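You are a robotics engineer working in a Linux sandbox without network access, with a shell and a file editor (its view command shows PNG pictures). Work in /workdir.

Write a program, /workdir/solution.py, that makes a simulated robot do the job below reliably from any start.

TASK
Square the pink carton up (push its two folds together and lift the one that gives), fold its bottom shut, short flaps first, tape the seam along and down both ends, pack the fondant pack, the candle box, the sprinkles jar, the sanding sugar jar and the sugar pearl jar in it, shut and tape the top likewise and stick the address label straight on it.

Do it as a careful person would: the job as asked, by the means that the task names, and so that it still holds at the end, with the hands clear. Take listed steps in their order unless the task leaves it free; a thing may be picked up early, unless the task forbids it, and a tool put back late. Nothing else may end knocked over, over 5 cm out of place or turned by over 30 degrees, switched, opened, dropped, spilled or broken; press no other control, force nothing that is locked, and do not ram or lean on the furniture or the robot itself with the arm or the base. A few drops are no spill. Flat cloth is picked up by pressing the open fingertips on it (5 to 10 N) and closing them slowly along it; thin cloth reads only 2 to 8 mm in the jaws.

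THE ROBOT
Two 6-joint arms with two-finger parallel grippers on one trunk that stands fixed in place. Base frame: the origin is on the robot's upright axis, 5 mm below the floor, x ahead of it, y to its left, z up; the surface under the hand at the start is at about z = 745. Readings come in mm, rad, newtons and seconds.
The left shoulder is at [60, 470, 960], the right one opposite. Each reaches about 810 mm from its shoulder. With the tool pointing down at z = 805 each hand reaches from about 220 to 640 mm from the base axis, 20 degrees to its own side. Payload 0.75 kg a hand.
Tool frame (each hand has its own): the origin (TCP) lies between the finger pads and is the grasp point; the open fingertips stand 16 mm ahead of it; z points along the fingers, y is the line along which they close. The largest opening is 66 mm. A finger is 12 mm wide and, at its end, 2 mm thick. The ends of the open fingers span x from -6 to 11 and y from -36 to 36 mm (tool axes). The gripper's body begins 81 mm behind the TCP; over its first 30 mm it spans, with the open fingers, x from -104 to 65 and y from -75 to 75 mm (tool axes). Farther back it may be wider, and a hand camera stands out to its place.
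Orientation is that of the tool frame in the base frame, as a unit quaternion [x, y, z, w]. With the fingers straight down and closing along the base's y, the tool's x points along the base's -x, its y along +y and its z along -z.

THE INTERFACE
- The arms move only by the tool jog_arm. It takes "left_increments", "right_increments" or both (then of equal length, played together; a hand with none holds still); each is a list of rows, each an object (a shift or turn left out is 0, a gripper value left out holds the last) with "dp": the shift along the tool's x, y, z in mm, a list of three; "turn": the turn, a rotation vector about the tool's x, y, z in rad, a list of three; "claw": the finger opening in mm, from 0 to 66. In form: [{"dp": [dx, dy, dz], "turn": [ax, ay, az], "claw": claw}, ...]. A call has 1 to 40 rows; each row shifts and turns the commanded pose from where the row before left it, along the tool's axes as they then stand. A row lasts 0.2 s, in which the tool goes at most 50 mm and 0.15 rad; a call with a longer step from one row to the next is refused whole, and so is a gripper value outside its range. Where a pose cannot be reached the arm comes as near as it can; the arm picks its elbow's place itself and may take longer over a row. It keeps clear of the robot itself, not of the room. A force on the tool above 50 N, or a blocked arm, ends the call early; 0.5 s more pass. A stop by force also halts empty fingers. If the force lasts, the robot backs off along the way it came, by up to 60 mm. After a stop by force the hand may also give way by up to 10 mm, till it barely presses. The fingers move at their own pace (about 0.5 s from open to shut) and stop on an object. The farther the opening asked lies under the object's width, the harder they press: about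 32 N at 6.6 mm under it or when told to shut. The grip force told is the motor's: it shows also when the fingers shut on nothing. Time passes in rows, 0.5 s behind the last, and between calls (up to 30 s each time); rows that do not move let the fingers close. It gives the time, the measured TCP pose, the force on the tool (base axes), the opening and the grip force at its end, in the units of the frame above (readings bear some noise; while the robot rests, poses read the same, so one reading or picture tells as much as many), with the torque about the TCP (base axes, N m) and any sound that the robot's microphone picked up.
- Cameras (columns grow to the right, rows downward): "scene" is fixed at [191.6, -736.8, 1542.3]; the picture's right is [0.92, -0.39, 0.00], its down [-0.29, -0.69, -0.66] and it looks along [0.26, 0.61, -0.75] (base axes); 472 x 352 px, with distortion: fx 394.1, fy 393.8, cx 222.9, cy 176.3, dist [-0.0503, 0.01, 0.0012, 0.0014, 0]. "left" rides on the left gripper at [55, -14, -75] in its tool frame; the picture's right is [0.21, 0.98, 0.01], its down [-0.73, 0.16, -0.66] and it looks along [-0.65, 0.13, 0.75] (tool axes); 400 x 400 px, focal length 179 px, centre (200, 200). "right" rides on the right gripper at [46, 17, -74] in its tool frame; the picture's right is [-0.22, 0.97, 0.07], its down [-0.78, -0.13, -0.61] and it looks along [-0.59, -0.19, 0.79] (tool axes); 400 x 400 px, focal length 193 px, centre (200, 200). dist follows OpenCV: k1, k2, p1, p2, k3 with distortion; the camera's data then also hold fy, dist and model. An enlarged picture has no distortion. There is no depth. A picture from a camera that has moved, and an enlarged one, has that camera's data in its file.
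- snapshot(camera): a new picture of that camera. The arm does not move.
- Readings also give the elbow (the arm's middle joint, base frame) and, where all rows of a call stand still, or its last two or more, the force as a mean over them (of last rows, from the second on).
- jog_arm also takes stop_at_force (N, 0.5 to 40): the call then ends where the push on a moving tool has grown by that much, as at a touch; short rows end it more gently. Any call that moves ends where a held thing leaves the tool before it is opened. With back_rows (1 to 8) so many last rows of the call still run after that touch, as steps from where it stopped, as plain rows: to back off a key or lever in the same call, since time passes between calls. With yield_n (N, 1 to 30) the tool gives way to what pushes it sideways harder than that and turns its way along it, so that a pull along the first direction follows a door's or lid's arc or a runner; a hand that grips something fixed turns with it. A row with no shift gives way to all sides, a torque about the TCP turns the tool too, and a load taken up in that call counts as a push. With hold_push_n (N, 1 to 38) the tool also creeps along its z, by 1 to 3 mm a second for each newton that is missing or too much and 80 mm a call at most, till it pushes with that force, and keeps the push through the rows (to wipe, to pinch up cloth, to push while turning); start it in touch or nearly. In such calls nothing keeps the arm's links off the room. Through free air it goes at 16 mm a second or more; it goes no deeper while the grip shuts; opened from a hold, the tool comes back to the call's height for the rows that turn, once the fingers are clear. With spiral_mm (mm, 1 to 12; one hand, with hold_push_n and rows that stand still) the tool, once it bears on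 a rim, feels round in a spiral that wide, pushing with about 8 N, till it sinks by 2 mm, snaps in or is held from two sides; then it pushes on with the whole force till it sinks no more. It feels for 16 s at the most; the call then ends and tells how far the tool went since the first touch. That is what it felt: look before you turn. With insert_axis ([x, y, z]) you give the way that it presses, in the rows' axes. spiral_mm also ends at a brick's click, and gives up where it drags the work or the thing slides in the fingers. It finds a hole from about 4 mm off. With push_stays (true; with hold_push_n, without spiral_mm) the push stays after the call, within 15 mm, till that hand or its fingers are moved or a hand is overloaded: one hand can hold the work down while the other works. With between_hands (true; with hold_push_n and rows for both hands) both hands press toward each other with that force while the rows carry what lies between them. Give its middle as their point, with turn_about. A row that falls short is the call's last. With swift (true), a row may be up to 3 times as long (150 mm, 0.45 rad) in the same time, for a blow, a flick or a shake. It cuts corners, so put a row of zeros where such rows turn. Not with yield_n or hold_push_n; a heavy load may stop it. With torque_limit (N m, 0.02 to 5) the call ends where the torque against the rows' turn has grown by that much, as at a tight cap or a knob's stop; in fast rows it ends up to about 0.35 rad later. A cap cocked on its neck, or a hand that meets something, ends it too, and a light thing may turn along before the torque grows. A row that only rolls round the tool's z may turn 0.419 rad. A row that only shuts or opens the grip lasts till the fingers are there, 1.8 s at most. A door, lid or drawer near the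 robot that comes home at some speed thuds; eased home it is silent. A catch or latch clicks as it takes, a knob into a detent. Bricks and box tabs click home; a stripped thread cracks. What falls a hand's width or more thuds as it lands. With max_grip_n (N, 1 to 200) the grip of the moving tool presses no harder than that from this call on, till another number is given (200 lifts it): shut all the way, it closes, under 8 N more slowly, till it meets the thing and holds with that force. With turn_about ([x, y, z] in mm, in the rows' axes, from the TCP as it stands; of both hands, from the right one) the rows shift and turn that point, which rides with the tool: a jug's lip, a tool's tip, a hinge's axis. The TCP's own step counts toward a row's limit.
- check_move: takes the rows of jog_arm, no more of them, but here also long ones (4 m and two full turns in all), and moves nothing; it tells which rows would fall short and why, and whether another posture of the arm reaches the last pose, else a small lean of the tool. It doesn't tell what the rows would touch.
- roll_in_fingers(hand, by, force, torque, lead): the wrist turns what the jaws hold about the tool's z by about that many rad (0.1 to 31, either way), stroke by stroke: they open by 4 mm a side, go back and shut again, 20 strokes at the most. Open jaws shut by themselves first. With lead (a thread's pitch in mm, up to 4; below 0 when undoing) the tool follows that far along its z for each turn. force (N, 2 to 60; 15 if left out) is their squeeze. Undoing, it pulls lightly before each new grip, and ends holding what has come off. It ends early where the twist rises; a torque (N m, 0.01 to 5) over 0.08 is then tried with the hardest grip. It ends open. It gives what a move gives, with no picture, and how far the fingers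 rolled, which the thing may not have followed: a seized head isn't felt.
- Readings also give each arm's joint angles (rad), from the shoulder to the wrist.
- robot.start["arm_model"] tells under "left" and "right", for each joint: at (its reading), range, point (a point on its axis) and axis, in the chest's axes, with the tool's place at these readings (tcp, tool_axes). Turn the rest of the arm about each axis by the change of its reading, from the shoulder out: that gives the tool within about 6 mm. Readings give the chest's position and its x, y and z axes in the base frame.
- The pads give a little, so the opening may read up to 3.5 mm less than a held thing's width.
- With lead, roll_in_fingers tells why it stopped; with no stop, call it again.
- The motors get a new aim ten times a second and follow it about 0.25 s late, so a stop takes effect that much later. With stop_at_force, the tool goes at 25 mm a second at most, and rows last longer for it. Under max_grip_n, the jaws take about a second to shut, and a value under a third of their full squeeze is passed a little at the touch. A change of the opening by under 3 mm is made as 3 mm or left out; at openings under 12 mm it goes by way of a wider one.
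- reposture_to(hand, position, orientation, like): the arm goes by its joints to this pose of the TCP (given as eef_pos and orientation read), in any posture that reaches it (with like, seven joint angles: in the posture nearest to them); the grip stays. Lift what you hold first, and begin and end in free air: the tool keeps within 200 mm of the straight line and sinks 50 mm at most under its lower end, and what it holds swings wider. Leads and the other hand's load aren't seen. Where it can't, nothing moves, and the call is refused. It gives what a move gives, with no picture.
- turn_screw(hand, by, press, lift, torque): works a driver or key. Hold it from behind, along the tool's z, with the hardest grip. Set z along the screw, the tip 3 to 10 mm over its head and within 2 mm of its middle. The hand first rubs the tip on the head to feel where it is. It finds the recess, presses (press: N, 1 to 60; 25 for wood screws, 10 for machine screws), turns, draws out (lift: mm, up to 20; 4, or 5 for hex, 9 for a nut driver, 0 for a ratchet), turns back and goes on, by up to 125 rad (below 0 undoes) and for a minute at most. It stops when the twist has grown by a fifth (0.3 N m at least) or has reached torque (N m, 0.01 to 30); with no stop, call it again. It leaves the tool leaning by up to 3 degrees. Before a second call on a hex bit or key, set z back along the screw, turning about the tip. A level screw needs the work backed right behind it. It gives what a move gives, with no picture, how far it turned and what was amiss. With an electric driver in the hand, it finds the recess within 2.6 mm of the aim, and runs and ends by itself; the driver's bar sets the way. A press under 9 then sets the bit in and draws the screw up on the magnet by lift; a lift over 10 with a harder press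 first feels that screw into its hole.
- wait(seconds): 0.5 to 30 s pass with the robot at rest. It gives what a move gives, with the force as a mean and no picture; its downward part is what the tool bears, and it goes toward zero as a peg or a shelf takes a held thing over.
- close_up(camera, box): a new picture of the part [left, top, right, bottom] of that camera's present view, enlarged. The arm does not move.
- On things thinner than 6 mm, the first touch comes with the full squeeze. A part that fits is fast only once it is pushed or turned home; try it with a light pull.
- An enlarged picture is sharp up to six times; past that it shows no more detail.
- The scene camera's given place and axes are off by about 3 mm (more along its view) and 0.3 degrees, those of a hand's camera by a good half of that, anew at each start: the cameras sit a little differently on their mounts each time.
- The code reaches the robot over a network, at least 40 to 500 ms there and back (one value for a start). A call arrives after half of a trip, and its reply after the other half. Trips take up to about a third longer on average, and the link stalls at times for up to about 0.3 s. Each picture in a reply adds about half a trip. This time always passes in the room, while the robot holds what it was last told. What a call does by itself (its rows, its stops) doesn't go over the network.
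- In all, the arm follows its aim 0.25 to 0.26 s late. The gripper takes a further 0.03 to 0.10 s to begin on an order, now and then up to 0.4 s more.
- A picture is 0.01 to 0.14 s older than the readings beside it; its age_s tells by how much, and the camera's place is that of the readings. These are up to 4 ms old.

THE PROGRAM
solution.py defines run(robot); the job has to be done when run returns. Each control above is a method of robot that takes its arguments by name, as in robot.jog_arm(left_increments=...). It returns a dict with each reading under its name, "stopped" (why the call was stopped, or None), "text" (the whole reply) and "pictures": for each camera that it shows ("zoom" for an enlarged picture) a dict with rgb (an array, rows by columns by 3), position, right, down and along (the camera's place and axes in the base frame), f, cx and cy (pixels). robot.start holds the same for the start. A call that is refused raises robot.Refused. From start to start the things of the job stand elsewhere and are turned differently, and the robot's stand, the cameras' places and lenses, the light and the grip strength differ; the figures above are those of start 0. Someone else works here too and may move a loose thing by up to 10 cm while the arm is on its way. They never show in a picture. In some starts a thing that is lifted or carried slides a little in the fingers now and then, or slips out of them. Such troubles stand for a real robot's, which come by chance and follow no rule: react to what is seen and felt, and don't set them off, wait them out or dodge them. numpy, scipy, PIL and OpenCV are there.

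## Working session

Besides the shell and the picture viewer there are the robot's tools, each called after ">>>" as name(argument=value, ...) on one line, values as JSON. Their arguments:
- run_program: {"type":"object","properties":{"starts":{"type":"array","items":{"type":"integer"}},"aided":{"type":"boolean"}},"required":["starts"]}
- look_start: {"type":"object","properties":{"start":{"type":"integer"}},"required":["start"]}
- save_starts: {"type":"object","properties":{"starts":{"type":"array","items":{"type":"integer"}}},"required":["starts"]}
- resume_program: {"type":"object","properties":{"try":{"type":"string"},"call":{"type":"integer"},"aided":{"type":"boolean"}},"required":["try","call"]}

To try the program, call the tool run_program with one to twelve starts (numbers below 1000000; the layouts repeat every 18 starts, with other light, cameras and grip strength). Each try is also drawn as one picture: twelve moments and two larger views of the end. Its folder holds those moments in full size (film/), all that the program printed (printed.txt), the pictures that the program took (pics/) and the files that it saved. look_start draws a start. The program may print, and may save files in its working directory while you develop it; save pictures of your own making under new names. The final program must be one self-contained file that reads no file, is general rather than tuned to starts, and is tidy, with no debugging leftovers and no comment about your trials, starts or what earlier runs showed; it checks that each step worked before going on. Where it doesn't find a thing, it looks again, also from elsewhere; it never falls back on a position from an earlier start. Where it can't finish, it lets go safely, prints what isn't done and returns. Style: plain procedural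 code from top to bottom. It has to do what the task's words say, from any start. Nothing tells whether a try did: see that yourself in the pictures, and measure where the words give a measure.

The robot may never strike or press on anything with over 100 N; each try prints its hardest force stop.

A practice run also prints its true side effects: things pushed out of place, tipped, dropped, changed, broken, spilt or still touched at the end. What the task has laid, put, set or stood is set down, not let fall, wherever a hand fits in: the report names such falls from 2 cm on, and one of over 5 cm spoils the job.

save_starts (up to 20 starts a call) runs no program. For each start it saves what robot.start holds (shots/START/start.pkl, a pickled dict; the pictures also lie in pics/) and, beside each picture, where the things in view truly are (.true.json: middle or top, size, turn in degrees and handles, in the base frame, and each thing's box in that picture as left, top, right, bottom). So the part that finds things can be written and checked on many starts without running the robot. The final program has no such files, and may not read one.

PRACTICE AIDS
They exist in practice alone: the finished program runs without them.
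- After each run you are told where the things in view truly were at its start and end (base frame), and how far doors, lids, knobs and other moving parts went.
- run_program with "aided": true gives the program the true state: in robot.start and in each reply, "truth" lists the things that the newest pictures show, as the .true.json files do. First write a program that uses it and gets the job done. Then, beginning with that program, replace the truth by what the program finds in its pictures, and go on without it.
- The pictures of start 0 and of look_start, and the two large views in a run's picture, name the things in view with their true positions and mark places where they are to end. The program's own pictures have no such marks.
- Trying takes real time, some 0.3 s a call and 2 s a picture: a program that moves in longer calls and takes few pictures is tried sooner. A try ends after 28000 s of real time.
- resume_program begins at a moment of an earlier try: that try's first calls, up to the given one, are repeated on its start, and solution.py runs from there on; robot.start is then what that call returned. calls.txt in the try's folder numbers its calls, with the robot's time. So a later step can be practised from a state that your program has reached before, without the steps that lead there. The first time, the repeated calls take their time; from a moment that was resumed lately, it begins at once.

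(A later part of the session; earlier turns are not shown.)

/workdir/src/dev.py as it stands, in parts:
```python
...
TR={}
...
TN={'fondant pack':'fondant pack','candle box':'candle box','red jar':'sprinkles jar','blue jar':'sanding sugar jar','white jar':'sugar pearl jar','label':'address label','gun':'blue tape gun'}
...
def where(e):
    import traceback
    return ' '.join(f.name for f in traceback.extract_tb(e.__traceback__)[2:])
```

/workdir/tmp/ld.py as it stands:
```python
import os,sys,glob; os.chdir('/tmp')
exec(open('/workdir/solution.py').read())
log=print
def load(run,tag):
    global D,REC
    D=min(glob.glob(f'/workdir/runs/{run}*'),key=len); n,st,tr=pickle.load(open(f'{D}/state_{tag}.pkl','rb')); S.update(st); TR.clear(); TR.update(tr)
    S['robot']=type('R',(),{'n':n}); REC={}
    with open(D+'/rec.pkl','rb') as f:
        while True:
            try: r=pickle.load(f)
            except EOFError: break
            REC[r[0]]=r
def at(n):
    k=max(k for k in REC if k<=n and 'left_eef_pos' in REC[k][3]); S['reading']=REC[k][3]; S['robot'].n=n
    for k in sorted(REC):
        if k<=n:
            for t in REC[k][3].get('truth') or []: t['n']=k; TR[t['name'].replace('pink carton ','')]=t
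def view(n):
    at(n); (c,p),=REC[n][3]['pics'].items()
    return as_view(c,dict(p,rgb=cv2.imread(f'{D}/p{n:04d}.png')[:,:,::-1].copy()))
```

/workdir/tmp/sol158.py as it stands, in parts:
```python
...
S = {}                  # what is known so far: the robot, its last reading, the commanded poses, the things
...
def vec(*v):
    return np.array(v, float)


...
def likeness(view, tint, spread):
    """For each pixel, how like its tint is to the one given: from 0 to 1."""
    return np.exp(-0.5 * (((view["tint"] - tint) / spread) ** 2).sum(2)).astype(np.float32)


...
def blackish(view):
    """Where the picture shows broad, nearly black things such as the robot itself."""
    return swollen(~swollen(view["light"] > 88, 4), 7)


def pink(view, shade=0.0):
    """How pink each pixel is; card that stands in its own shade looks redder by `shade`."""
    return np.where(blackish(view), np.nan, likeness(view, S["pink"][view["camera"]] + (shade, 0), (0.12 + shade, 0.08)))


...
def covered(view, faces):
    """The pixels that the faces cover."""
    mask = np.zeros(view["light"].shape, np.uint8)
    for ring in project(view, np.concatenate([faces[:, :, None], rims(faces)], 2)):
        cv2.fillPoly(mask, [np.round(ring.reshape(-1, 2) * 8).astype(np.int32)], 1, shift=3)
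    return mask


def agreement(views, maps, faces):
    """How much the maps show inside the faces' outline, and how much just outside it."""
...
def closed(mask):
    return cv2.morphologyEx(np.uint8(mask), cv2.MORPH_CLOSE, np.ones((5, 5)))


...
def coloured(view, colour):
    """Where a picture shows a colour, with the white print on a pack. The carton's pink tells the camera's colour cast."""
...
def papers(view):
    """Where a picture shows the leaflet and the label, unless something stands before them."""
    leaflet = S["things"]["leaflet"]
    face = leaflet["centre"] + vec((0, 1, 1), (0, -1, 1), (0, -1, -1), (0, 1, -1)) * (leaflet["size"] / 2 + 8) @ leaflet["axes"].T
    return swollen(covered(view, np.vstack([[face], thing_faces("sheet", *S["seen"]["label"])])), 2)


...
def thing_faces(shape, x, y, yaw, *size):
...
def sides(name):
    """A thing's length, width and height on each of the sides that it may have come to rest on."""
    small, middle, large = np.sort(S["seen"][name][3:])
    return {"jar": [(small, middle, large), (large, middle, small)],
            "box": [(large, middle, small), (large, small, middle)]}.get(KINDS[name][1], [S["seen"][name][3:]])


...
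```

```bash
cd /workdir && cat > tmp/pc.py <<'E'
import sys,glob,os
d='/workdir/runs/'+sys.argv[1]; a,b=int(sys.argv[2]),int(sys.argv[3])
P=sorted(glob.glob(d+'/pics/*.png'),key=lambda f:int(os.path.basename(f).split('_')[0])); P=[p for p in P if not os.path.basename(p).startswith('000_')]
i=0; out=[]; t0=0
for l in open(d+'/calls.txt'):
    w=l.split(); n=int(w[0]); t=float(w[1]); s=f"{n}:{w[3][:3]}{t-t0:.1f}"; t0=t
    if w[3] in('snapshot','close_up'): s=f"{n}<{os.path.basename(P[i])[:-4]}>"; i+=1
    if a<=n<=b: out.append(s)
print(' '.join(out))
E
python3 tmp/pc.py 158_start129 470 640
```

```text
470:jog1.3 471:jog1.6 472:jog3.4 473:jog1.9 474:jog3.6 475:jog3.6 476:jog1.8 477<512_left> 478<513_right> 479<514_scene> 480:jog1.2 481:jog3.5 482<517_right> 483<518_scene> 484:jog1.2 485:jog1.3 486:jog2.8 487:jog2.0 488:jog0.9 489:jog4.4 490:jog1.2 491:jog3.8 492:rep1.0 493:jog3.5 494<529_left> 495:jog1.9 496<531_left> 497:jog2.1 498<533_left> 499:jog1.7 500<535_left> 501:jog3.9 502<537_scene> 503:jog2.3 504<539_left> 505<540_right> 506<541_scene> 507:jog1.2 508:jog1.9 509:jog5.3 510<545_left> 511<546_scene> 512:jog5.4 513:jog1.8 514<549_left> 515<550_right> 516<551_scene> 517:jog1.2 518:jog1.9 519:rep0.9 520:jog5.4 521<556_left> 522<557_scene> 523:jog1.4 524:jog1.6 525:jog3.0 526:jog1.3 527:jog1.8 528:jog5.8 529:jog2.1 530:jog3.8 531:jog4.8 532:jog1.7 533<568_left> 534<569_right> 535<570_scene> 536:jog1.3 537:jog3.0 538:jog3.8 539<574_left> 540<575_scene> 541:jog1.4 542:jog1.5 543:jog3.0 544:jog1.3 545:jog1.6 546:jog3.3 547:jog2.0 548:jog3.5 549:jog3.8 550:jog1.8 551<586_left> 552<587_right> 553<588_scene> 554:jog1.3 555:jog3.4 556<591_right> 557<592_scene> 558:jog1.2 559:jog1.6 560:jog2.9 561:jog1.4 562:jog1.5 563:jog3.2 564:jog2.1 565:jog3.6 566:jog2.7 567<602_left>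 568<603_right> 569<604_scene> 570<605_right> 571:jog1.1 572<607_left> 573<608_right> 574<609_scene> 575:jog1.3 576:jog2.6 577:rep0.9 578:jog4.0 579<614_left> 580<615_scene> 581:jog1.1 582:jog1.6 583:jog2.9 584:jog1.5 585:jog1.6 586:jog2.7 587:jog2.2 588:jog3.7 589:jog3.0 590:jog1.7 591<626_left> 592<627_right> 593<628_scene> 594:jog1.4 595:jog3.5 596<631_right> 597<632_scene> 598:jog1.2 599:jog1.5 600:jog3.0 601:jog2.2 602:jog0.6 603:jog1.0 604:jog3.8 605:jog0.9 606:jog3.8 607:jog3.4 608<643_left> 609:jog1.9 610<645_left> 611:jog2.3 612<647_left> 613:jog1.7 614:rep1.0 615<650_left> 616:jog3.7 617<652_scene> 618:jog2.2 619<654_left> 620<655_right> 621<656_scene> 622:jog1.3 623:jog3.3 624:jog4.1 625<660_left> 626<661_scene> 627:jog1.2 628:jog1.6 629:jog4.7 630:jog4.0 631:jog0.9 632:rep1.0 633:jog3.4 634:jog3.3 635<670_left> 636:jog1.9 637:rep0.9 638<673_left> 639:jog2.3 640<675_left>
```

```bash
cd /workdir && grep -c "lying jar" runs/1[0-6]*/log.txt | grep -v ":0" | tr '\n' ' '; echo; grep -B1 -h "lying jar" runs/1[2-6]*/log.txt | grep -v "^--" | cut -c1-120 | tail -120; sed -n 1,75p src/see.py
```

```text
runs/131_start3/log.txt:10 runs/131_start8/log.txt:2 runs/135_start35/log.txt:20 runs/136_start34/log.txt:4 runs/138_start34/log.txt:6 runs/139_start35/log.txt:9 runs/142_start36/log.txt:1 runs/144_start55/log.txt:1 runs/144_start60/log.txt:1 runs/144_start63/log.txt:1 runs/144_start69/log.txt:1 runs/146_start64/log.txt:5 runs/148_start73/log.txt:14 runs/148_start82/log.txt:1 runs/148_start87/log.txt:4 runs/150_start111/log.txt:2 runs/155_start103/log.txt:4 runs/163_start129/log.txt:1 
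[628] restate right [-17  -6   1  17   0 -18] [-13  -3  -2  13   0 -10]
[631] seen blue jar [446. 254.  71.] err [-0.8 -0.1  0. ] sc 0.83 [0.1 0.1] lying jar 0.96 0.00
[636]  TRUE fbf=90 rbf=90 btf=-53 ftf=-50 ltf=-45 rtf=-49 bw=92 lw=88 rw=88 carton:[ 405 -303  786] y165 t90
[641] seen blue jar [447. 253.  72.] err [-0.6 -0.9  0. ] sc 0.83 [0.1 0.1] lying jar 0.95 0.01
[646]  TRUE fbf=90 rbf=90 btf=-53 ftf=-50 ltf=-45 rtf=-49 bw=92 lw=88 rw=88 carton:[ 405 -303  786] y165 t90
[651] seen blue jar [446. 254.  71.] err [-0.8  0.2  0. ] sc 0.84 [0.1 0.1] lying jar 0.97 0.00
[656]  TRUE fbf=90 rbf=90 btf=-53 ftf=-50 ltf=-45 rtf=-49 bw=92 lw=88 rw=88 carton:[ 405 -303  786] y165 t90
[661] seen blue jar [447. 253.  72.] err [-0.6 -1.1  0. ] sc 0.83 [0.1 0.1] lying jar 0.95 0.00
[666]  TRUE fbf=90 rbf=90 btf=-53 ftf=-50 ltf=-45 rtf=-49 bw=92 lw=88 rw=88 carton:[ 405 -303  786] y165 t90
[671] seen blue jar [447. 254.  71.] err [-0.7  0.4  0. ] sc 0.84 [0.1 0.1] lying jar 0.97 0.00
[1153] seen red jar [444. 146. -90.] err [-24.3 414.1   0. ] sc 0.00 [8. 8.] jar 0.00 0.00
[1153] seen red jar [352. 161.  37.] err [-116.4  428.9    0. ] sc 0.37 [0.2 0.3] lying jar 0.64 0.12
[1157]  TRUE fbf=90 rbf=90 btf=-58 ftf=-50 ltf=-46 rtf=-52 bw=92 lw=88 rw=88 carton:[ 395 -295  799] y165 t90
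[1162] seen red jar [345. 181.  69.] err [-123.4  449.3    0. ] sc 0.47 [0.3 0.6] lying jar 0.68 0.29
[1191] seen red jar [ 424. -482.  -90.] err [ -44.3 -213.9    0. ] sc 0.00 [8. 8.] jar 0.00 0.00
[1191] seen red jar [343. 179.  80.] err [-125.5  447.     0. ] sc 0.36 [0.3 0.4] lying jar 0.54 0.15
[1201] seen red jar [ 446. -308.  -90.] err [-21.9 -39.9   0. ] sc 0.02 [0.7 0.3] jar 0.08 0.04
[1201] seen red jar [ 444. -543.  -59.] err [ -24.3 -274.6    0. ] sc 0.45 [0.2 0.3] lying jar 0.47 0.09
[1699]  TRUE fbf=90 rbf=90 btf=-58 ftf=-52 ltf=-47 rtf=-51 bw=92 lw=88 rw=88 carton:[ 398 -307  799] y166 t90
[1704] seen red jar [347.  46.  62.] err [ 2.3 -2.6  0. ] sc 0.55 [0.1 0.1] lying jar 0.62 0.00
[1709]  TRUE fbf=90 rbf=90 btf=-58 ftf=-52 ltf=-47 rtf=-51 bw=92 lw=88 rw=88 carton:[ 398 -307  799] y166 t90
[1714] seen red jar [345.  47.  60.] err [ 1.2 -1.9  0. ] sc 0.54 [0.2 0.2] lying jar 0.67 0.00
[1726]  TRUE fbf=90 rbf=90 btf=-58 ftf=-52 ltf=-47 rtf=-51 bw=92 lw=88 rw=88 carton:[ 398 -307  799] y166 t90
[1731] seen red jar [324. 242. -38.] err [-1.7 -4.5  0. ] sc 0.64 [0.2 0.2] lying jar 0.77 0.01
[1940]  TRUE fbf=90 rbf=90 btf=-57 ftf=-50 ltf=-47 rtf=-51 bw=92 rw=88 carton:[ 397 -299  799] y165 t90
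[1945] seen blue jar [308.  90.  18.] err [ 0.5 -0.7  0. ] sc 0.81 [0.1 0.1] lying jar 0.91 0.00
[1950]  TRUE fbf=90 rbf=90 btf=-57 ftf=-50 ltf=-47 rtf=-51 bw=92 rw=88 carton:[ 397 -299  799] y165 t90
[1955] seen blue jar [308.  90.  19.] err [ 0.4 -1.   0. ] sc 0.79 [0.1 0.2] lying jar 0.90 0.00
[1970] restate right [-15 -15   7  16  -2 -17] [-14 -11   4  11  -2 -13]
[1973] seen blue jar [325. 193. -45.] err [-0.1 -2.5  0. ] sc 0.80 [0.2 0.2] lying jar 0.92 0.00
[391] seen blue jar [436. 229. -90.] err [-11.8 -25.1   0. ] sc 0.41 [0.2 0.2] jar 0.42 0.05
[391] seen blue jar [448. 254.  71.] err [0.6 0.5 0. ] sc 0.79 [0.2 0.1] lying jar 0.88 0.10
[515] restate right [-15 -17   8  16   0 -16] [-11 -11   2  10  -2 -10]
[518] seen blue jar [446. 254.  71.] err [-0.8  0.4  0. ] sc 0.84 [0.1 0.1] lying jar 0.97 0.00
[567] seen blue jar [334. 342. -90.] err [  1.7 -14.6   0. ] sc 0.45 [0.2 0.3] jar 0.70 0.27
[567] seen blue jar [332. 356.  61.] err [ 0.1 -0.7  0. ] sc 0.59 [0.1 0.2] lying jar 0.98 0.31
[571]  TRUE fbf=90 rbf=90 btf=-53 ftf=-50 ltf=-45 rtf=-49 bw=92 rw=88 carton:[ 407 -305  786] y166 t90
[576] seen blue jar [332. 356.  61.] err [-0.6 -0.8  0. ] sc 0.72 [0.1 0.1] lying jar 1.00 0.10
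[654] seen white jar [398. 181. -90.] err [-10.2  -0.7   0. ] sc 0.57 [0.2 0.2] jar 0.79 0.19
[654] seen white jar [408. 182. -67.] err [-0.3 -0.1  0. ] sc 0.86 [0.1 0.1] lying jar 0.85 0.00
[692] seen white jar [399. 181. -90.] err [-9.  -0.4  0. ] sc 0.57 [0.2 0.2] jar 0.77 0.20
[692] seen white jar [408. 182. -67.] err [-0.2  0.1  0. ] sc 0.86 [0.1 0.1] lying jar 0.84 0.00
[697]  TRUE fbf=90 rbf=90 btf=-53 ftf=-50 ltf=-45 rtf=-48 bw=92 lw=88 rw=88 carton:[ 410 -303  786] y164 t90
[702] seen white jar [408. 181. -67.] err [-0.7 -0.6  0. ] sc 0.75 [0.1 0.1] lying jar 0.79 0.00
[723] seen white jar [804. 426. -90.] err [584.  340.1   0. ] sc 0.46 [0.9 0.8] jar 0.82 0.54
[723] seen white jar [222.  87. -61.] err [1.5 0.9 0. ] sc 0.62 [0.2 0.2] lying jar 0.73 0.03
[728]  TRUE fbf=90 rbf=90 btf=-53 ftf=-50 ltf=-45 rtf=-48 bw=92 rw=88 carton:[ 410 -303  786] y164 t90
[733] seen white jar [214.  67.  16.] err [ -6.7 -19.    0. ] sc 0.41 [0.2 0.4] lying jar 0.61 0.25
[69] seen white jar [486. -31. -90.] err [0.2 0.2 0. ] sc 0.78 [0.1 0.1] jar 0.72 0.05
[69] seen white jar [494. -45. -59.] err [  7.6 -13.9   0. ] sc 0.70 [0.2 0.3] lying jar 0.72 0.06
[62] seen red jar [259.  20. -90.] err [-1.3 -2.2  0. ] sc 0.80 [0.1 0.1] jar 0.93 0.00
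[62] seen red jar [269.  30. -95.] err [8.8 7.5 0. ] sc 0.51 [0.3 0.3] lying jar 0.39 0.00
[532] seen red jar [342. 193. -90.] err [ 1.2 -0.2  0. ] sc 0.84 [0.1 0.1] jar 0.87 0.00
[532] seen red jar [410. 510.   5.] err [ 69.2 316.4   0. ] sc 0.54 [0.5 0.5] lying jar 0.91 0.56
[525] seen white jar [411. -57. -90.] err [2.  0.2 0. ] sc 0.50 [0.1 0.1] jar 0.56 0.09
[525] seen white jar [420. -64. -17.] err [10.7 -6.2  0. ] sc 0.45 [0.3 0.3] lying jar 0.41 0.03
[514] seen blue jar [353. -27. -90.] err [ 3.8 -1.   0. ] sc 0.82 [0.1 0.1] jar 0.84 0.02
[514] seen blue jar [367. -34. -34.] err [17.8 -7.9  0. ] sc 0.66 [0.3 0.4] lying jar 0.54 0.05
[62] seen blue jar [239. -34. -90.] err [1.2 0.2 0. ] sc 0.37 [0.1 0.2] jar 0.75 0.03
[62] seen blue jar [233. -49.  70.] err [ -4.4 -14.7   0. ] sc 0.56 [0.5 0.3] lying jar 0.55 0.03
lid [ nan  nan 39.5  nan  nan] [  nan   nan -26.4   nan  23.8]
[67] seen blue jar [237. -47.  84.] err [ -1.  -13.2   0. ] sc 0.63 [0.4 0.2] lying jar 0.76 0.16
[92] put t=155.8 | l p[371 292 812] e[1 0 0] F[ 1 -2  2] M[0 2 1] w42.6
[98] seen blue jar [234. -48.  77.] err [ -4.1 -13.6   0. ] sc 0.62 [0.4 0.2] lying jar 0.76 0.15
[655] seen blue jar [464. 262. -90.] err [-15.9 -19.3   0. ] sc 0.41 [0.3 0.3] jar 0.63 0.14
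[655] seen blue jar [481. 284.  61.] err [1.2 2.  0. ] sc 0.61 [0.2 0.2] lying jar 0.87 0.26
[660]  TRUE fbf=90 rbf=90 btf=-54 ftf=-49 ltf=-47 rtf=-48 bw=88 rw=92 carton:[ 340 -302  793] y172 t90
[665] seen blue jar [479. 281.  60.] err [-0.9 -1.   0. ] sc 0.60 [0.1 0.2] lying jar 0.99 0.14
[725] seen white jar [354. 199. -90.] err [-8.7 -3.7  0. ] sc 0.40 [0.2 0.2] jar 0.73 0.25
[725] seen white jar [363. 204. -16.] err [0.8 1.8 0. ] sc 0.66 [0.1 0.2] lying jar 0.94 0.21
lid [-2.2 -2.2  nan -2.4 -8.6] [ -0.5   nan  -2.7  -2.5 -15. ]
[730] seen white jar [362. 201. -13.] err [-1.2 -1.5  0. ] sc 0.65 [0.1 0.1] lying jar 0.96 0.07
[747] seen white jar [358. 197. -90.] err [-0.2 -4.7  0. ] sc 0.40 [0.2 0.2] jar 0.73 0.25
[747] seen white jar [360. 202. -16.] err [1.4 0.3 0. ] sc 0.70 [0.1 0.2] lying jar 0.97 0.20
lid [ nan -2.  -3.3 -3.4 -9.6] [ -0.7   nan  -2.3  -2.2 -11.7]
[752] seen white jar [357. 200. -16.] err [-1.3 -1.2  0. ] sc 0.62 [0.  0.1] lying jar 0.98 0.11
[769] seen white jar [350. 182. -90.] err [ -5.8 -17.7   0. ] sc 0.39 [0.2 0.3] jar 0.60 0.34
[769] seen white jar [359. 201. -13.] err [3.2 1.7 0. ] sc 0.71 [0.1 0.2] lying jar 0.94 0.16
lid [ -2.4   nan  -3.2  -2.9 -13.2] [-0.9  nan -2.4 -4.9 -9.8]
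[774] seen white jar [354. 199. -15.] err [-1.2 -0.8  0. ] sc 0.60 [0.1 0.1] lying jar 0.96 0.08
lid [ nan -9.9] [ -0.6 -13.4]
[779] seen white jar [355. 199. -14.] err [-0.8 -0.5  0. ] sc 0.62 [0.1 0.1] lying jar 0.96 0.07
[796] seen white jar [354. 179. -90.] err [  0.2 -19.4   0. ] sc 0.39 [0.2 0.2] jar 0.60 0.35
[796] seen white jar [357. 198. -12.] err [2.9 0.1 0. ] sc 0.70 [0.1 0.2] lying jar 0.96 0.15
lid [ -1.7  -2.2  -4.1  -3.  -13.7] [-0.8  nan -2.4 -1.9 -9.9]
[801] seen white jar [352. 197. -12.] err [-1.4 -1.2  0. ] sc 0.56 [0.1 0.1] lying jar 0.95 0.08
lid [  nan -10.4] [ -0.9 -13.3]
[806] seen white jar [352. 197. -12.] err [-1.2 -1.5  0. ] sc 0.61 [0.1 0.1] lying jar 0.97 0.08
[828] seen white jar [460. 309. -90.] err [-12.   -9.5   0. ] sc 0.64 [0.2 0.2] jar 0.70 0.09
[828] seen white jar [474. 319. -85.] err [2.5 0.7 0. ] sc 0.78 [0.2 0.2] lying jar 0.74 0.13
[1196] seen white jar [462. 302. -90.] err [-10.  -16.6   0. ] sc 0.62 [0.2 0.3] jar 0.68 0.10
[1196] seen white jar [474. 321. -84.] err [2.5 2.7 0. ] sc 0.76 [0.2 0.2] lying jar 0.74 0.12
[1222] seen white jar [482. 119. -90.] err [  20.2 -195.6    0. ] sc 0.63 [0.3 0.2] jar 0.56 0.12
[1222] seen white jar [465. 316. -79.] err [3.7 1.7 0. ] sc 0.78 [0.2 0.2] lying jar 0.76 0.11
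[1227]  TRUE fbf=90 rbf=90 btf=-52 ftf=-50 ltf=-44 rtf=-48 bw=91 lw=89 rw=89 carton:[ 398 -301  786] y165 t90
[1232] seen white jar [462. 313. -79.] err [ 0.4 -1.3  0. ] sc 0.72 [0.1 0.1] lying jar 0.97 0.06
[61] seen blue jar [359.  -1. -90.] err [1.  0.3 0. ] sc 0.80 [0.1 0.1] jar 0.93 0.06
[61] seen blue jar [372.   6.  53.] err [14.5  7.4  0. ] sc 0.47 [0.2 0.2] lying jar 0.94 0.56
[92] seen blue jar [503.  34. -90.] err [1.1 6.5 0. ] sc 0.44 [0.2 0.2] jar 0.44 0.10
[92] seen blue jar [504.  27.  14.] err [ 2.2 -1.1  0. ] sc 0.78 [0.2 0.1] lying jar 0.75 0.03
[529]  TRUE fbf=90 rbf=90 btf=-57 ftf=-52 ltf=-46 rtf=-51 bw=88 rw=92 carton:[ 403 -300  785] y165 t90
[534] seen blue jar [505.  26.  15.] err [ 3.2 -1.5  0. ] sc 0.70 [0.2 0.1] lying jar 0.94 0.00
[547]  TRUE fbf=90 rbf=90 btf=-57 ftf=-52 ltf=-46 rtf=-51 bw=88 rw=92 carton:[ 403 -300  785] y165 t90
[552] seen blue jar [351. 244. -75.] err [ 5.1 -0.1  0. ] sc 0.80 [0.1 0.2] lying jar 0.94 0.00
[587] seen blue jar [391. 116. -90.] err [ 3.7 -0.1  0. ] sc 0.81 [0.1 0.1] jar 0.89 0.02
[587] seen blue jar [ 783. -115.   -3.] err [ 396.4 -231.     0. ] sc 0.71 [1.  0.4] lying jar 0.47 0.15
[79] seen blue jar [404.  20. -90.] err [ 0.1 -0.7  0. ] sc 0.75 [0.1 0.1] jar 0.88 0.05
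[79] seen blue jar [409.   6. -67.] err [  5.4 -14.2   0. ] sc 0.61 [0.2 0.2] lying jar 0.75 0.07
[574] seen white jar [531. -29. -90.] err [ 0.2 -0.4  0. ] sc 0.72 [0.2 0.1] jar 0.41 0.05
[574] seen white jar [539. -40. -55.] err [  8.4 -12.    0. ] sc 0.60 [0.3 0.3] lying jar 0.37 0.04
[577] seen blue jar [304. 251. -90.] err [-3.9 -7.8  0. ] sc 0.46 [0.2 0.2] jar 0.74 0.31
[577] seen blue jar [306. 258. -74.] err [-1.5 -0.9  0. ] sc 0.58 [0.2 0.2] lying jar 0.99 0.39
[581]  TRUE fbf=90 rbf=90 btf=-56 ftf=-50 ltf=-46 rtf=-48 bw=89 rw=91 carton:[ 409 -304  787] y165 t90
[586] seen blue jar [306. 258. -75.] err [-1.1 -1.5  0. ] sc 0.60 [0.1 0.1] lying jar 0.98 0.21
[604] seen blue jar [304. 252. -90.] err [-3.6 -7.1  0. ] sc 0.46 [0.2 0.2] jar 0.75 0.31
[604] seen blue jar [305. 258. -74.] err [-2.2 -1.   0. ] sc 0.58 [0.2 0.1] lying jar 0.99 0.39
[609]  TRUE fbf=90 rbf=90 btf=-56 ftf=-50 ltf=-46 rtf=-48 bw=89 rw=91 carton:[ 409 -304  787] y165 t90
[614] seen blue jar [306. 258. -74.] err [-1.9 -1.1  0. ] sc 0.59 [0.1 0.1] lying jar 0.99 0.21
[505] seen white jar [309. -57. -90.] err [-3.8 -7.2  0. ] sc 0.61 [0.2 0.2] jar 0.75 0.19
[505] seen white jar [313. -51.  82.] err [ 0.2 -1.4  0. ] sc 0.67 [0.2 0.2] lying jar 0.60 0.00


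# ---------------------------------------------------------------- pictures

def with_tints(view):
    """Add each pixel's brightness and its tint: red and blue against green, which shade hardly changes."""
    smooth = cv2.GaussianBlur(view["rgb"].astype(np.float32), (0, 0), 0.7)
    level = np.log(smooth + 4)
    return dict(view, smooth=smooth, tint=level[..., ::2] - level[..., 1:2], light=smooth.max(2))


def as_view(camera, picture):
    """A picture with its camera's place; a hand's camera is noted by its place on the hand and the arm's joints."""
    view = dict(camera=camera, rgb=picture["rgb"], f=picture["f"], fy=picture.get("fy", picture["f"]),
                cx=picture["cx"] - 0.5, cy=picture["cy"] - 0.5, dist=picture.get("dist"))
    p, R = np.array(picture["position"], float), np.column_stack([picture[key] for key in ("right", "down", "along")])
    if camera in HANDS:
        tcp, axes = read_pose(camera)
        p, R, view["q"] = axes.T @ (p + S["base"][camera] - tcp), axes.T @ R, joints(camera) - S["offset"][camera]
    return placed(with_tints(dict(view, mount=(p, R))))


def placed(view):
    """The view with its camera put where the calibration says that it is."""
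    camera = view["camera"]
    p, R = view["mount"][0] + S["mount"][camera][:3], rotmat(S["mount"][camera][3:]) @ view["mount"][1]
    if camera in HANDS:
        tcp, axes = arm_points(camera, view["q"] + S["offset"][camera])[2:]
        p, R = tcp + axes @ p, axes @ R
    return dict(view, eye=p, axes=R)


def snap(camera):
    return as_view(camera, S["robot"].snapshot(camera=camera)["pictures"][camera])


def enlarged(view, p, half):
    """A new picture of the part of a view that shows what lies within `half` of the point p, in that view's colours."""
    size = np.flip(view["light"].shape)
    reach = int(np.clip(half * view["f"] / np.linalg.norm(p - view["eye"]), 35, 150))
    u, v = np.clip(project(view, p), reach, size - reach).astype(int).tolist()
    picture = S["robot"].close_up(camera=view["camera"], box=[u - reach, v - reach, u + reach, v + reach])["pictures"]["zoom"]
    gain = view["rgb"][v - reach:v + reach, u - reach:u + reach].mean((0, 1)) / picture["rgb"].mean((0, 1))
    return as_view(view["camera"], dict(picture, rgb=picture["rgb"] * gain))


def project(view, points):
    d = (points - view["eye"]) @ view["axes"]
    x, y = np.moveaxis(np.clip(d[..., :2] / np.maximum(d[..., 2:], 1), -20, 20), -1, 0)
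    if view["dist"] is not None:
        k1, k2, p1, p2, k3 = view["dist"]
        r = np.minimum(x * x + y * y, 1.5)
        gain = 1 + r * (k1 + r * (k2 + r * k3))
        x, y = x * gain + 2 * p1 * x * y + p2 * (r + 2 * x * x), y * gain + p1 * (r + 2 * y * y) + 2 * p2 * x * y
    return np.stack([view["cx"] + view["f"] * x, view["cy"] + view["fy"] * y], -1)


def sample(image, pixels):
    """The image's values at a table of pixel places, NaN outside it."""
    return cv2.remap(np.asarray(image, np.float32), pixels.astype(np.float32), None, cv2.INTER_LINEAR,
                     borderValue=(np.nan,) * 4)


def looking(p, target, roll):
    """A way point from which a hand's camera sees the target in the part of its picture that the fingers leave free."""
    line = target - p
    return way(p, aim(line, x=spin(line, roll) @ vec(-1, 0, -1)) @ spin(vec(0, 1, 0), 18), 66)


def likeness(view, tint, spread):
    """For each pixel, how like its tint is to the one given: from 0 to 1."""
    return np.exp(-0.5 * (((view["tint"] - tint) / spread) ** 2).sum(2)).astype(np.float32)


def swollen(mask, pixels):
```

```bash
cd /workdir && sed -n 75,165p src/see.py; cat > tmp/ly.py <<'E'
exec(open('/workdir/tmp/ld.py').read())
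cases=[]
for f in sorted(glob.glob('/workdir/runs/1[3-6]*/log.txt')):
    L=open(f).read().split('\n'); ev=[]
    for a,b in zip(L,L[1:]):
        m=re.match(r'\[(\d+)\] seen (\w+ jar) \[([^\]]*)\].*\] jar ',a); k=re.match(r'\[(\d+)\] seen (\w+ jar) \[([^\]]*)\].*lying jar ',b)
        if m and k and m[1]==k[1]: ev.append((int(m[1]),m[2],vec(*m[3].split()),vec(*k[3].split())))
    if not ev: continue
    d=os.path.dirname(f); sts=sorted((pickle.load(open(s,'rb'))[0],s) for s in glob.glob(d+'/state_*.pkl'))
    if not sts: print('no state',d); continue
    for n,name,A,B in ev:
        s=([s for k,s in sts if k<=n] or [sts[0][1]])[-1]
        load(os.path.basename(d),os.path.basename(s)[6:-4])
        ks=[k for k in sorted(REC) if k<=n and REC[k][1]=='snapshot'][-5:]
        views=[view(k) for k in ks]; t=TR[TN[name]]
        cases.append((os.path.basename(d),n,name,A,B,t,views,copy.deepcopy({k:v for k,v in S.items() if k!='robot'})))
pickle.dump(cases,open('/workdir/tmp/lycases.pkl','wb')); print(len(cases))
E
python3 -W ignore tmp/ly.py
```

```text
def swollen(mask, pixels):
    return cv2.dilate(mask.astype(np.uint8), np.ones((2 * pixels + 1,) * 2, np.uint8)) > 0


def blackish(view):
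    """Where the picture shows broad, nearly black things such as the robot itself."""
    return swollen(~swollen(view["light"] > 88, 4), 7)


def pink(view, shade=0.0):
    """How pink each pixel is; card that stands in its own shade looks redder by `shade`."""
    return np.where(blackish(view), np.nan, likeness(view, S["pink"][view["camera"]] + (shade, 0), (0.12 + shade, 0.08)))


# ---------------------------------------------------------------- fitting shapes to pictures

def rims(faces):
    """Points along the edges of four-cornered faces."""
    t = np.linspace(0.06, 0.94, 8)[:, None]
    return faces[:, :, None] * (1 - t) + np.roll(faces, -1, 1)[:, :, None] * t


def covered(view, faces):
    """The pixels that the faces cover."""
    mask = np.zeros(view["light"].shape, np.uint8)
    for ring in project(view, np.concatenate([faces[:, :, None], rims(faces)], 2)):
        cv2.fillPoly(mask, [np.round(ring.reshape(-1, 2) * 8).astype(np.int32)], 1, shift=3)
    return mask


def agreement(views, maps, faces):
    """How much the maps show inside the faces' outline, and how much just outside it."""
    inside, around = [[0]], [[0]]
    for view, shown in zip(views, maps):
        mask, slack = covered(view, faces) > 0, 2 + int(2 * view["f"] / np.linalg.norm(rims(faces) - view["eye"], axis=-1).min())
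        inside.append(shown[mask])
        around.append(shown[swollen(mask, slack + 4) & ~swollen(mask, slack)].round())
    return np.nanmean(np.concatenate(inside)), np.nanmean(np.concatenate(around))


def outline(view, faces, shown, reach):
    """Seek the faces' outline in the map `shown`, up to `reach` pixels from where it is expected.

    Gives which of the points along the edges were found, where, and the outline's normals there."""
    pixels = project(view, rims(faces))
    along = np.gradient(pixels, axis=2)
    normal = along[..., ::-1] * (1, -1) / np.maximum(np.linalg.norm(along, axis=-1, keepdims=True), 1e-6)
    inward = project(view, 0.95 * rims(faces) + 0.05 * faces.mean(1)[:, None, None]) - pixels
    normal = (normal * np.where((normal * inward).sum(-1, keepdims=True) > 0, -1, 1)).reshape(-1, 1, 2)
    pixels = pixels.reshape(-1, 1, 2)
    free = sample(covered(view, faces), pixels + normal * vec(2.5, 4)[:, None]).sum(1) < 0.3
    side = int(4 + reach * 0.6)
    steps = 0.5 * np.arange(-2 * reach - side, 2 * reach + side + 1)
    profile = sample(shown, pixels + normal * steps[:, None])
    means = np.lib.stride_tricks.sliding_window_view(profile, side, 1).mean(2)
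    drop = np.nan_to_num(means[:, :-side - 1] - means[:, side + 1:])
    best = (drop * (1 - 0.3 * (steps[side:-side] / reach) ** 2)).argmax(1)
    found = np.flatnonzero(free & (drop[np.arange(len(best)), best] > 0.5))
    if not len(found):
        return found, np.zeros((0, 2)), np.zeros((0, 2))
    at, normal = pixels[found] + normal[found] * steps[side + best[found], None, None], normal[found]
    for _ in range(2):
        colours = np.nan_to_num(sample(view["smooth"], at + normal * np.linspace(-3, 3, 13)[:, None])) + 1
        inside, outside = colours[:, :2].mean(1), colours[:, -2:].mean(1)
        own = inside - outside * ((inside * outside).sum(1) / (outside * outside).sum(1))[:, None]
        share = np.einsum("nkc,nc->nk", colours[:, 2:-2], own) / ((own * own).sum(1, keepdims=True) + 1)
        at = at + normal * 0.5 * (np.clip(share, 0, 1) - 0.5).sum(1)[:, None, None]
    return found, at[:, 0], normal[:, 0]


def fit(scene, x, spread, maps, reaches):
    """Adjust the numbers x till the outlines of scene(x), a list of views and faces, lie on those in the maps.

    `spread` tells how far each number may be off at first. Gives the numbers, and how far they may still be off."""
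    first, spread = np.array(x, float), np.array(spread, float)
    change = np.zeros(len(first))
    for reach in reaches:
        edges = [outline(view, faces, shown, reach) for (view, faces), shown in zip(scene(first + spread * change), maps)]

        def misses(trial):
            return [((project(view, rims(faces).reshape(-1, 3)[found]) - at) * normal).sum(1)
                    for (view, faces), (found, at, normal) in zip(scene(first + spread * trial), edges)]

        miss, step = np.concatenate(misses(change)), np.zeros(len(first))
        J = np.column_stack([(np.concatenate(misses(change + nudge)) - miss) / 1e-3 for nudge in 1e-3 * np.eye(len(first))])
        for scale in reach * vec(1, 0.5, 0.3, 0.25, 0.25):
            weight = 1 / (scale ** 2 + (miss + J @ step) ** 2) / 3
            certainty = J.T @ (weight[:, None] * J) + np.eye(len(first))
            step = -np.linalg.solve(certainty, J.T @ (weight * miss) + change)
        change += step
    return first + spread * change, spread * np.sqrt(np.diag(np.linalg.inv(certainty)))
42
```

```bash
cd /workdir && cat > tmp/ly2.py <<'E'
exec(open('/workdir/tmp/ld.py').read())
cases=pickle.load(open('/workdir/tmp/lycases.pkl','rb'))
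_pr=prisms
def prisms(shape,l,w,h):
    if shape=='whole jar': return [(_pr('jar',l,w,h)[0][0]*0.97,0,h)]
    return _pr(shape,l,w,h)
def nt2(view):
    plain = likeness(view, S["wood"][view["camera"]], (0.09, 0.15)) + pink(view, 0.05)
    return np.float32(closed((plain < 0.3) | (sum(coloured(view, c) for c in ("red","blue","white")) > 0)))
ims=[]
for d,n,name,A,B,t,views,st in cases:
    S.update(st)
    c=vec(*t['centre'])+S['gauge']
    if min(np.linalg.norm(A[:2]-c[:2]),np.linalg.norm(B[:2]-c[:2]))>15: continue
    s1,s2=sides(name); out=''
    for f in (not_table,nt2):
        maps=[f(v) for v in views]; maps=[np.where(papers(v)&(m>0),np.nan,m) for v,m in zip(views,maps)]
        Fa,Fb=thing_faces('whole jar',*A,*s1),thing_faces('lying jar',*B,*s2)
        a=agreement(views,maps,Fa); b=agreement(views,maps,Fb)
        oa,ob=[],[]
        for v,m in zip(views,maps):
            ma,mb=covered(v,Fa)>0,covered(v,Fb)>0; m=np.where(blackish(v),np.nan,m)
            oa+=list(m[ma&~mb]); ob+=list(m[mb&~ma])
        out+=f' | st {a[0]:.2f} {a[1]:.2f} ly {b[0]:.2f} {b[1]:.2f} d {a[0]-a[1]-b[0]+b[1]:+.2f} only {np.nanmean(oa):.2f} {np.nanmean(ob):.2f}'
    print(f'{d:13}',n,f'{name:9}',f"t{t['tilt']:3}",int(np.linalg.norm(A[:2]-B[:2])),out)
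E
python3 -W ignore tmp/ly2.py
```

```text
131_start3    535 white jar t  0 141  | st 0.36 0.00 ly 0.00 0.00 d +0.36 only 0.50 0.00 | st 0.41 0.00 ly 0.00 0.00 d +0.41 only 0.50 0.00
131_start3    566 white jar t  0 141  | st 0.39 0.00 ly 0.00 0.00 d +0.39 only 0.51 0.00 | st 0.43 0.00 ly 0.00 0.00 d +0.43 only 0.51 0.00
131_start3    597 white jar t  0 141  | st 0.35 0.00 ly 0.00 0.00 d +0.35 only 0.48 0.00 | st 0.40 0.00 ly 0.00 0.00 d +0.40 only 0.49 0.00
131_start3    629 white jar t  0 141  | st 0.36 0.00 ly 0.00 0.00 d +0.36 only 0.50 0.00 | st 0.40 0.00 ly 0.00 0.00 d +0.40 only 0.50 0.00
131_start3    660 white jar t  0 142  | st 0.35 0.00 ly 0.00 0.00 d +0.35 only 0.48 0.00 | st 0.39 0.00 ly 0.00 0.00 d +0.39 only 0.48 0.00
131_start3    699 white jar t  0 141  | st 0.35 0.00 ly 0.00 0.00 d +0.35 only 0.51 0.00 | st 0.39 0.00 ly 0.00 0.00 d +0.39 only 0.51 0.00
131_start3    786 white jar t  0 142  | st 0.35 0.00 ly 0.00 0.00 d +0.35 only 0.48 0.00 | st 0.38 0.00 ly 0.00 0.00 d +0.38 only 0.48 0.00
131_start3    830 white jar t  0 142  | st 0.35 0.00 ly 0.00 0.00 d +0.35 only 0.49 0.00 | st 0.38 0.00 ly 0.00 0.00 d +0.38 only 0.49 0.00
131_start3    918 white jar t  0 141  | st 0.34 0.00 ly 0.00 0.00 d +0.34 only 0.48 0.00 | st 0.38 0.00 ly 0.00 0.00 d +0.38 only 0.48 0.00
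131_start3    949 white jar t  0 141  | st 0.35 0.00 ly 0.00 0.00 d +0.35 only 0.49 0.00 | st 0.40 0.00 ly 0.00 0.00 d +0.40 only 0.49 0.00
131_start8    450 red jar   t 90 41  | st 0.37 0.18 ly 0.97 0.06 d -0.72 only 0.02 0.97 | st 0.37 0.18 ly 0.97 0.06 d -0.72 only 0.02 0.97
135_start35   472 blue jar  t 90 26  | st 0.60 0.26 ly 0.87 0.05 d -0.47 only 0.25 0.95 | st 0.61 0.26 ly 0.88 0.05 d -0.47 only 0.25 0.95
139_start35   391 blue jar  t 90 27  | st 0.58 0.27 ly 0.88 0.10 d -0.46 only 0.22 0.97 | st 0.59 0.27 ly 0.88 0.10 d -0.47 only 0.22 0.97
139_start35   567 blue jar  t 90 14  | st 0.82 0.41 ly 0.98 0.31 d -0.26 only 0.24 0.95 | st 0.82 0.41 ly 0.98 0.31 d -0.26 only 0.24 0.95
139_start35   654 white jar t 90 10  | st 0.73 0.13 ly 0.85 0.00 d -0.25 only 0.02 0.81 | st 0.76 0.14 ly 0.88 0.00 d -0.26 only 0.02 0.81
139_start35   692 white jar t 90 9  | st 0.73 0.14 ly 0.84 0.00 d -0.25 only 0.02 0.78 | st 0.76 0.15 ly 0.87 0.00 d -0.26 only 0.02 0.78
139_start35   723 white jar t 90 673  | st 0.83 0.61 ly 0.73 0.03 d -0.48 only 0.88 0.85 | st 0.85 0.62 ly 0.76 0.03 d -0.51 only 0.88 0.85
142_start36   69 white jar t  0 16  | st 0.83 0.03 ly 0.72 0.06 d +0.13 only 0.78 0.19 | st 0.85 0.03 ly 0.74 0.06 d +0.14 only 0.78 0.19
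144_start55   62 red jar   t  0 14  | st 0.77 0.00 ly 0.38 0.00 d +0.39 only 0.50 0.05 | st 0.77 0.00 ly 0.38 0.00 d +0.39 only 0.50 0.05
144_start60   532 red jar   t  0 324  | st 0.71 0.00 ly 0.91 0.56 d +0.36 only 0.75 0.98 | st 0.71 0.00 ly 0.93 0.58 d +0.35 only 0.76 0.98
144_start63   525 white jar t  0 11  | st 0.49 0.02 ly 0.40 0.03 d +0.10 only 0.19 0.00 | st 0.51 0.02 ly 0.42 0.03 d +0.10 only 0.19 0.00
144_start69   514 blue jar  t  0 15  | st 0.87 0.00 ly 0.55 0.05 d +0.38 only 0.98 0.11 | st 0.87 0.00 ly 0.55 0.05 d +0.38 only 0.98 0.11
146_start64   62 blue jar  t  0 16  | st 0.79 0.00 ly 0.54 0.04 d +0.30 only 0.99 0.09 | st 0.79 0.00 ly 0.54 0.04 d +0.30 only 0.99 0.09
146_start64   655 blue jar  t 90 27  | st 0.68 0.28 ly 0.87 0.26 d -0.21 only 0.39 0.99 | st 0.68 0.28 ly 0.87 0.26 d -0.21 only 0.39 0.99
148_start73   725 white jar t 90 10  | st 0.89 0.42 ly 0.94 0.21 d -0.26 only 0.68 0.88 | st 0.90 0.42 ly 0.95 0.21 d -0.26 only 0.68 0.88
148_start73   747 white jar t 90 5  | st 0.88 0.49 ly 0.97 0.20 d -0.38 only 0.58 0.95 | st 0.89 0.50 ly 0.97 0.20 d -0.39 only 0.58 0.95
148_start73   769 white jar t 90 21  | st 0.85 0.56 ly 0.94 0.16 d -0.49 only 0.64 0.91 | st 0.85 0.56 ly 0.94 0.16 d -0.49 only 0.64 0.91
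148_start73   796 white jar t 90 19  | st 0.87 0.59 ly 0.96 0.15 d -0.54 only 0.68 0.95 | st 0.87 0.59 ly 0.97 0.15 d -0.54 only 0.68 0.95
148_start73   828 white jar t 90 17  | st 0.60 0.16 ly 0.74 0.12 d -0.18 only 0.10 0.93 | st 0.60 0.16 ly 0.76 0.12 d -0.19 only 0.10 0.93
148_start73   1196 white jar t 90 22  | st 0.56 0.16 ly 0.74 0.12 d -0.22 only 0.10 0.88 | st 0.57 0.16 ly 0.76 0.12 d -0.22 only 0.10 0.88
148_start73   1222 white jar t 90 197  | st 0.45 0.16 ly 0.75 0.11 d -0.36 only 0.69 0.92 | st 0.46 0.17 ly 0.76 0.11 d -0.36 only 0.69 0.92
148_start82   61 blue jar  t  0 14  | st 0.99 0.37 ly 0.94 0.55 d +0.24 only 1.00 0.97 | st 0.99 0.37 ly 0.95 0.55 d +0.23 only 1.00 0.97
148_start87   92 blue jar  t 90 7  | st 0.61 0.20 ly 0.75 0.03 d -0.31 only 0.34 1.00 | st 0.61 0.20 ly 0.75 0.03 d -0.31 only 0.34 1.00
148_start87   587 blue jar  t  0 455  | st 1.00 0.08 ly 0.47 0.15 d +0.60 only 1.00 0.97 | st 1.00 0.08 ly 0.55 0.18 d +0.55 only 1.00 0.97
150_start111  79 blue jar  t  0 14  | st 0.95 0.01 ly 0.74 0.07 d +0.27 only 0.88 0.07 | st 0.95 0.01 ly 0.74 0.07 d +0.27 only 0.88 0.07
150_start111  574 white jar t  0 13  | st 0.42 0.00 ly 0.37 0.03 d +0.08 only 0.41 0.00 | st 0.43 0.00 ly 0.39 0.04 d +0.08 only 0.41 0.00
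155_start103  577 blue jar  t 90 7  | st 0.87 0.42 ly 0.99 0.39 d -0.14 only 0.30 0.96 | st 0.87 0.42 ly 0.99 0.39 d -0.14 only 0.30 0.96
155_start103  604 blue jar  t 90 6  | st 0.89 0.44 ly 0.99 0.39 d -0.15 only 0.36 0.96 | st 0.89 0.44 ly 0.99 0.39 d -0.15 only 0.36 0.96
163_start129  505 white jar t 90 7  | st 0.62 0.13 ly 0.60 0.00 d -0.10 only 0.00 0.38 | st 0.68 0.15 ly 0.66 0.00 d -0.13 only 0.02 0.45
```

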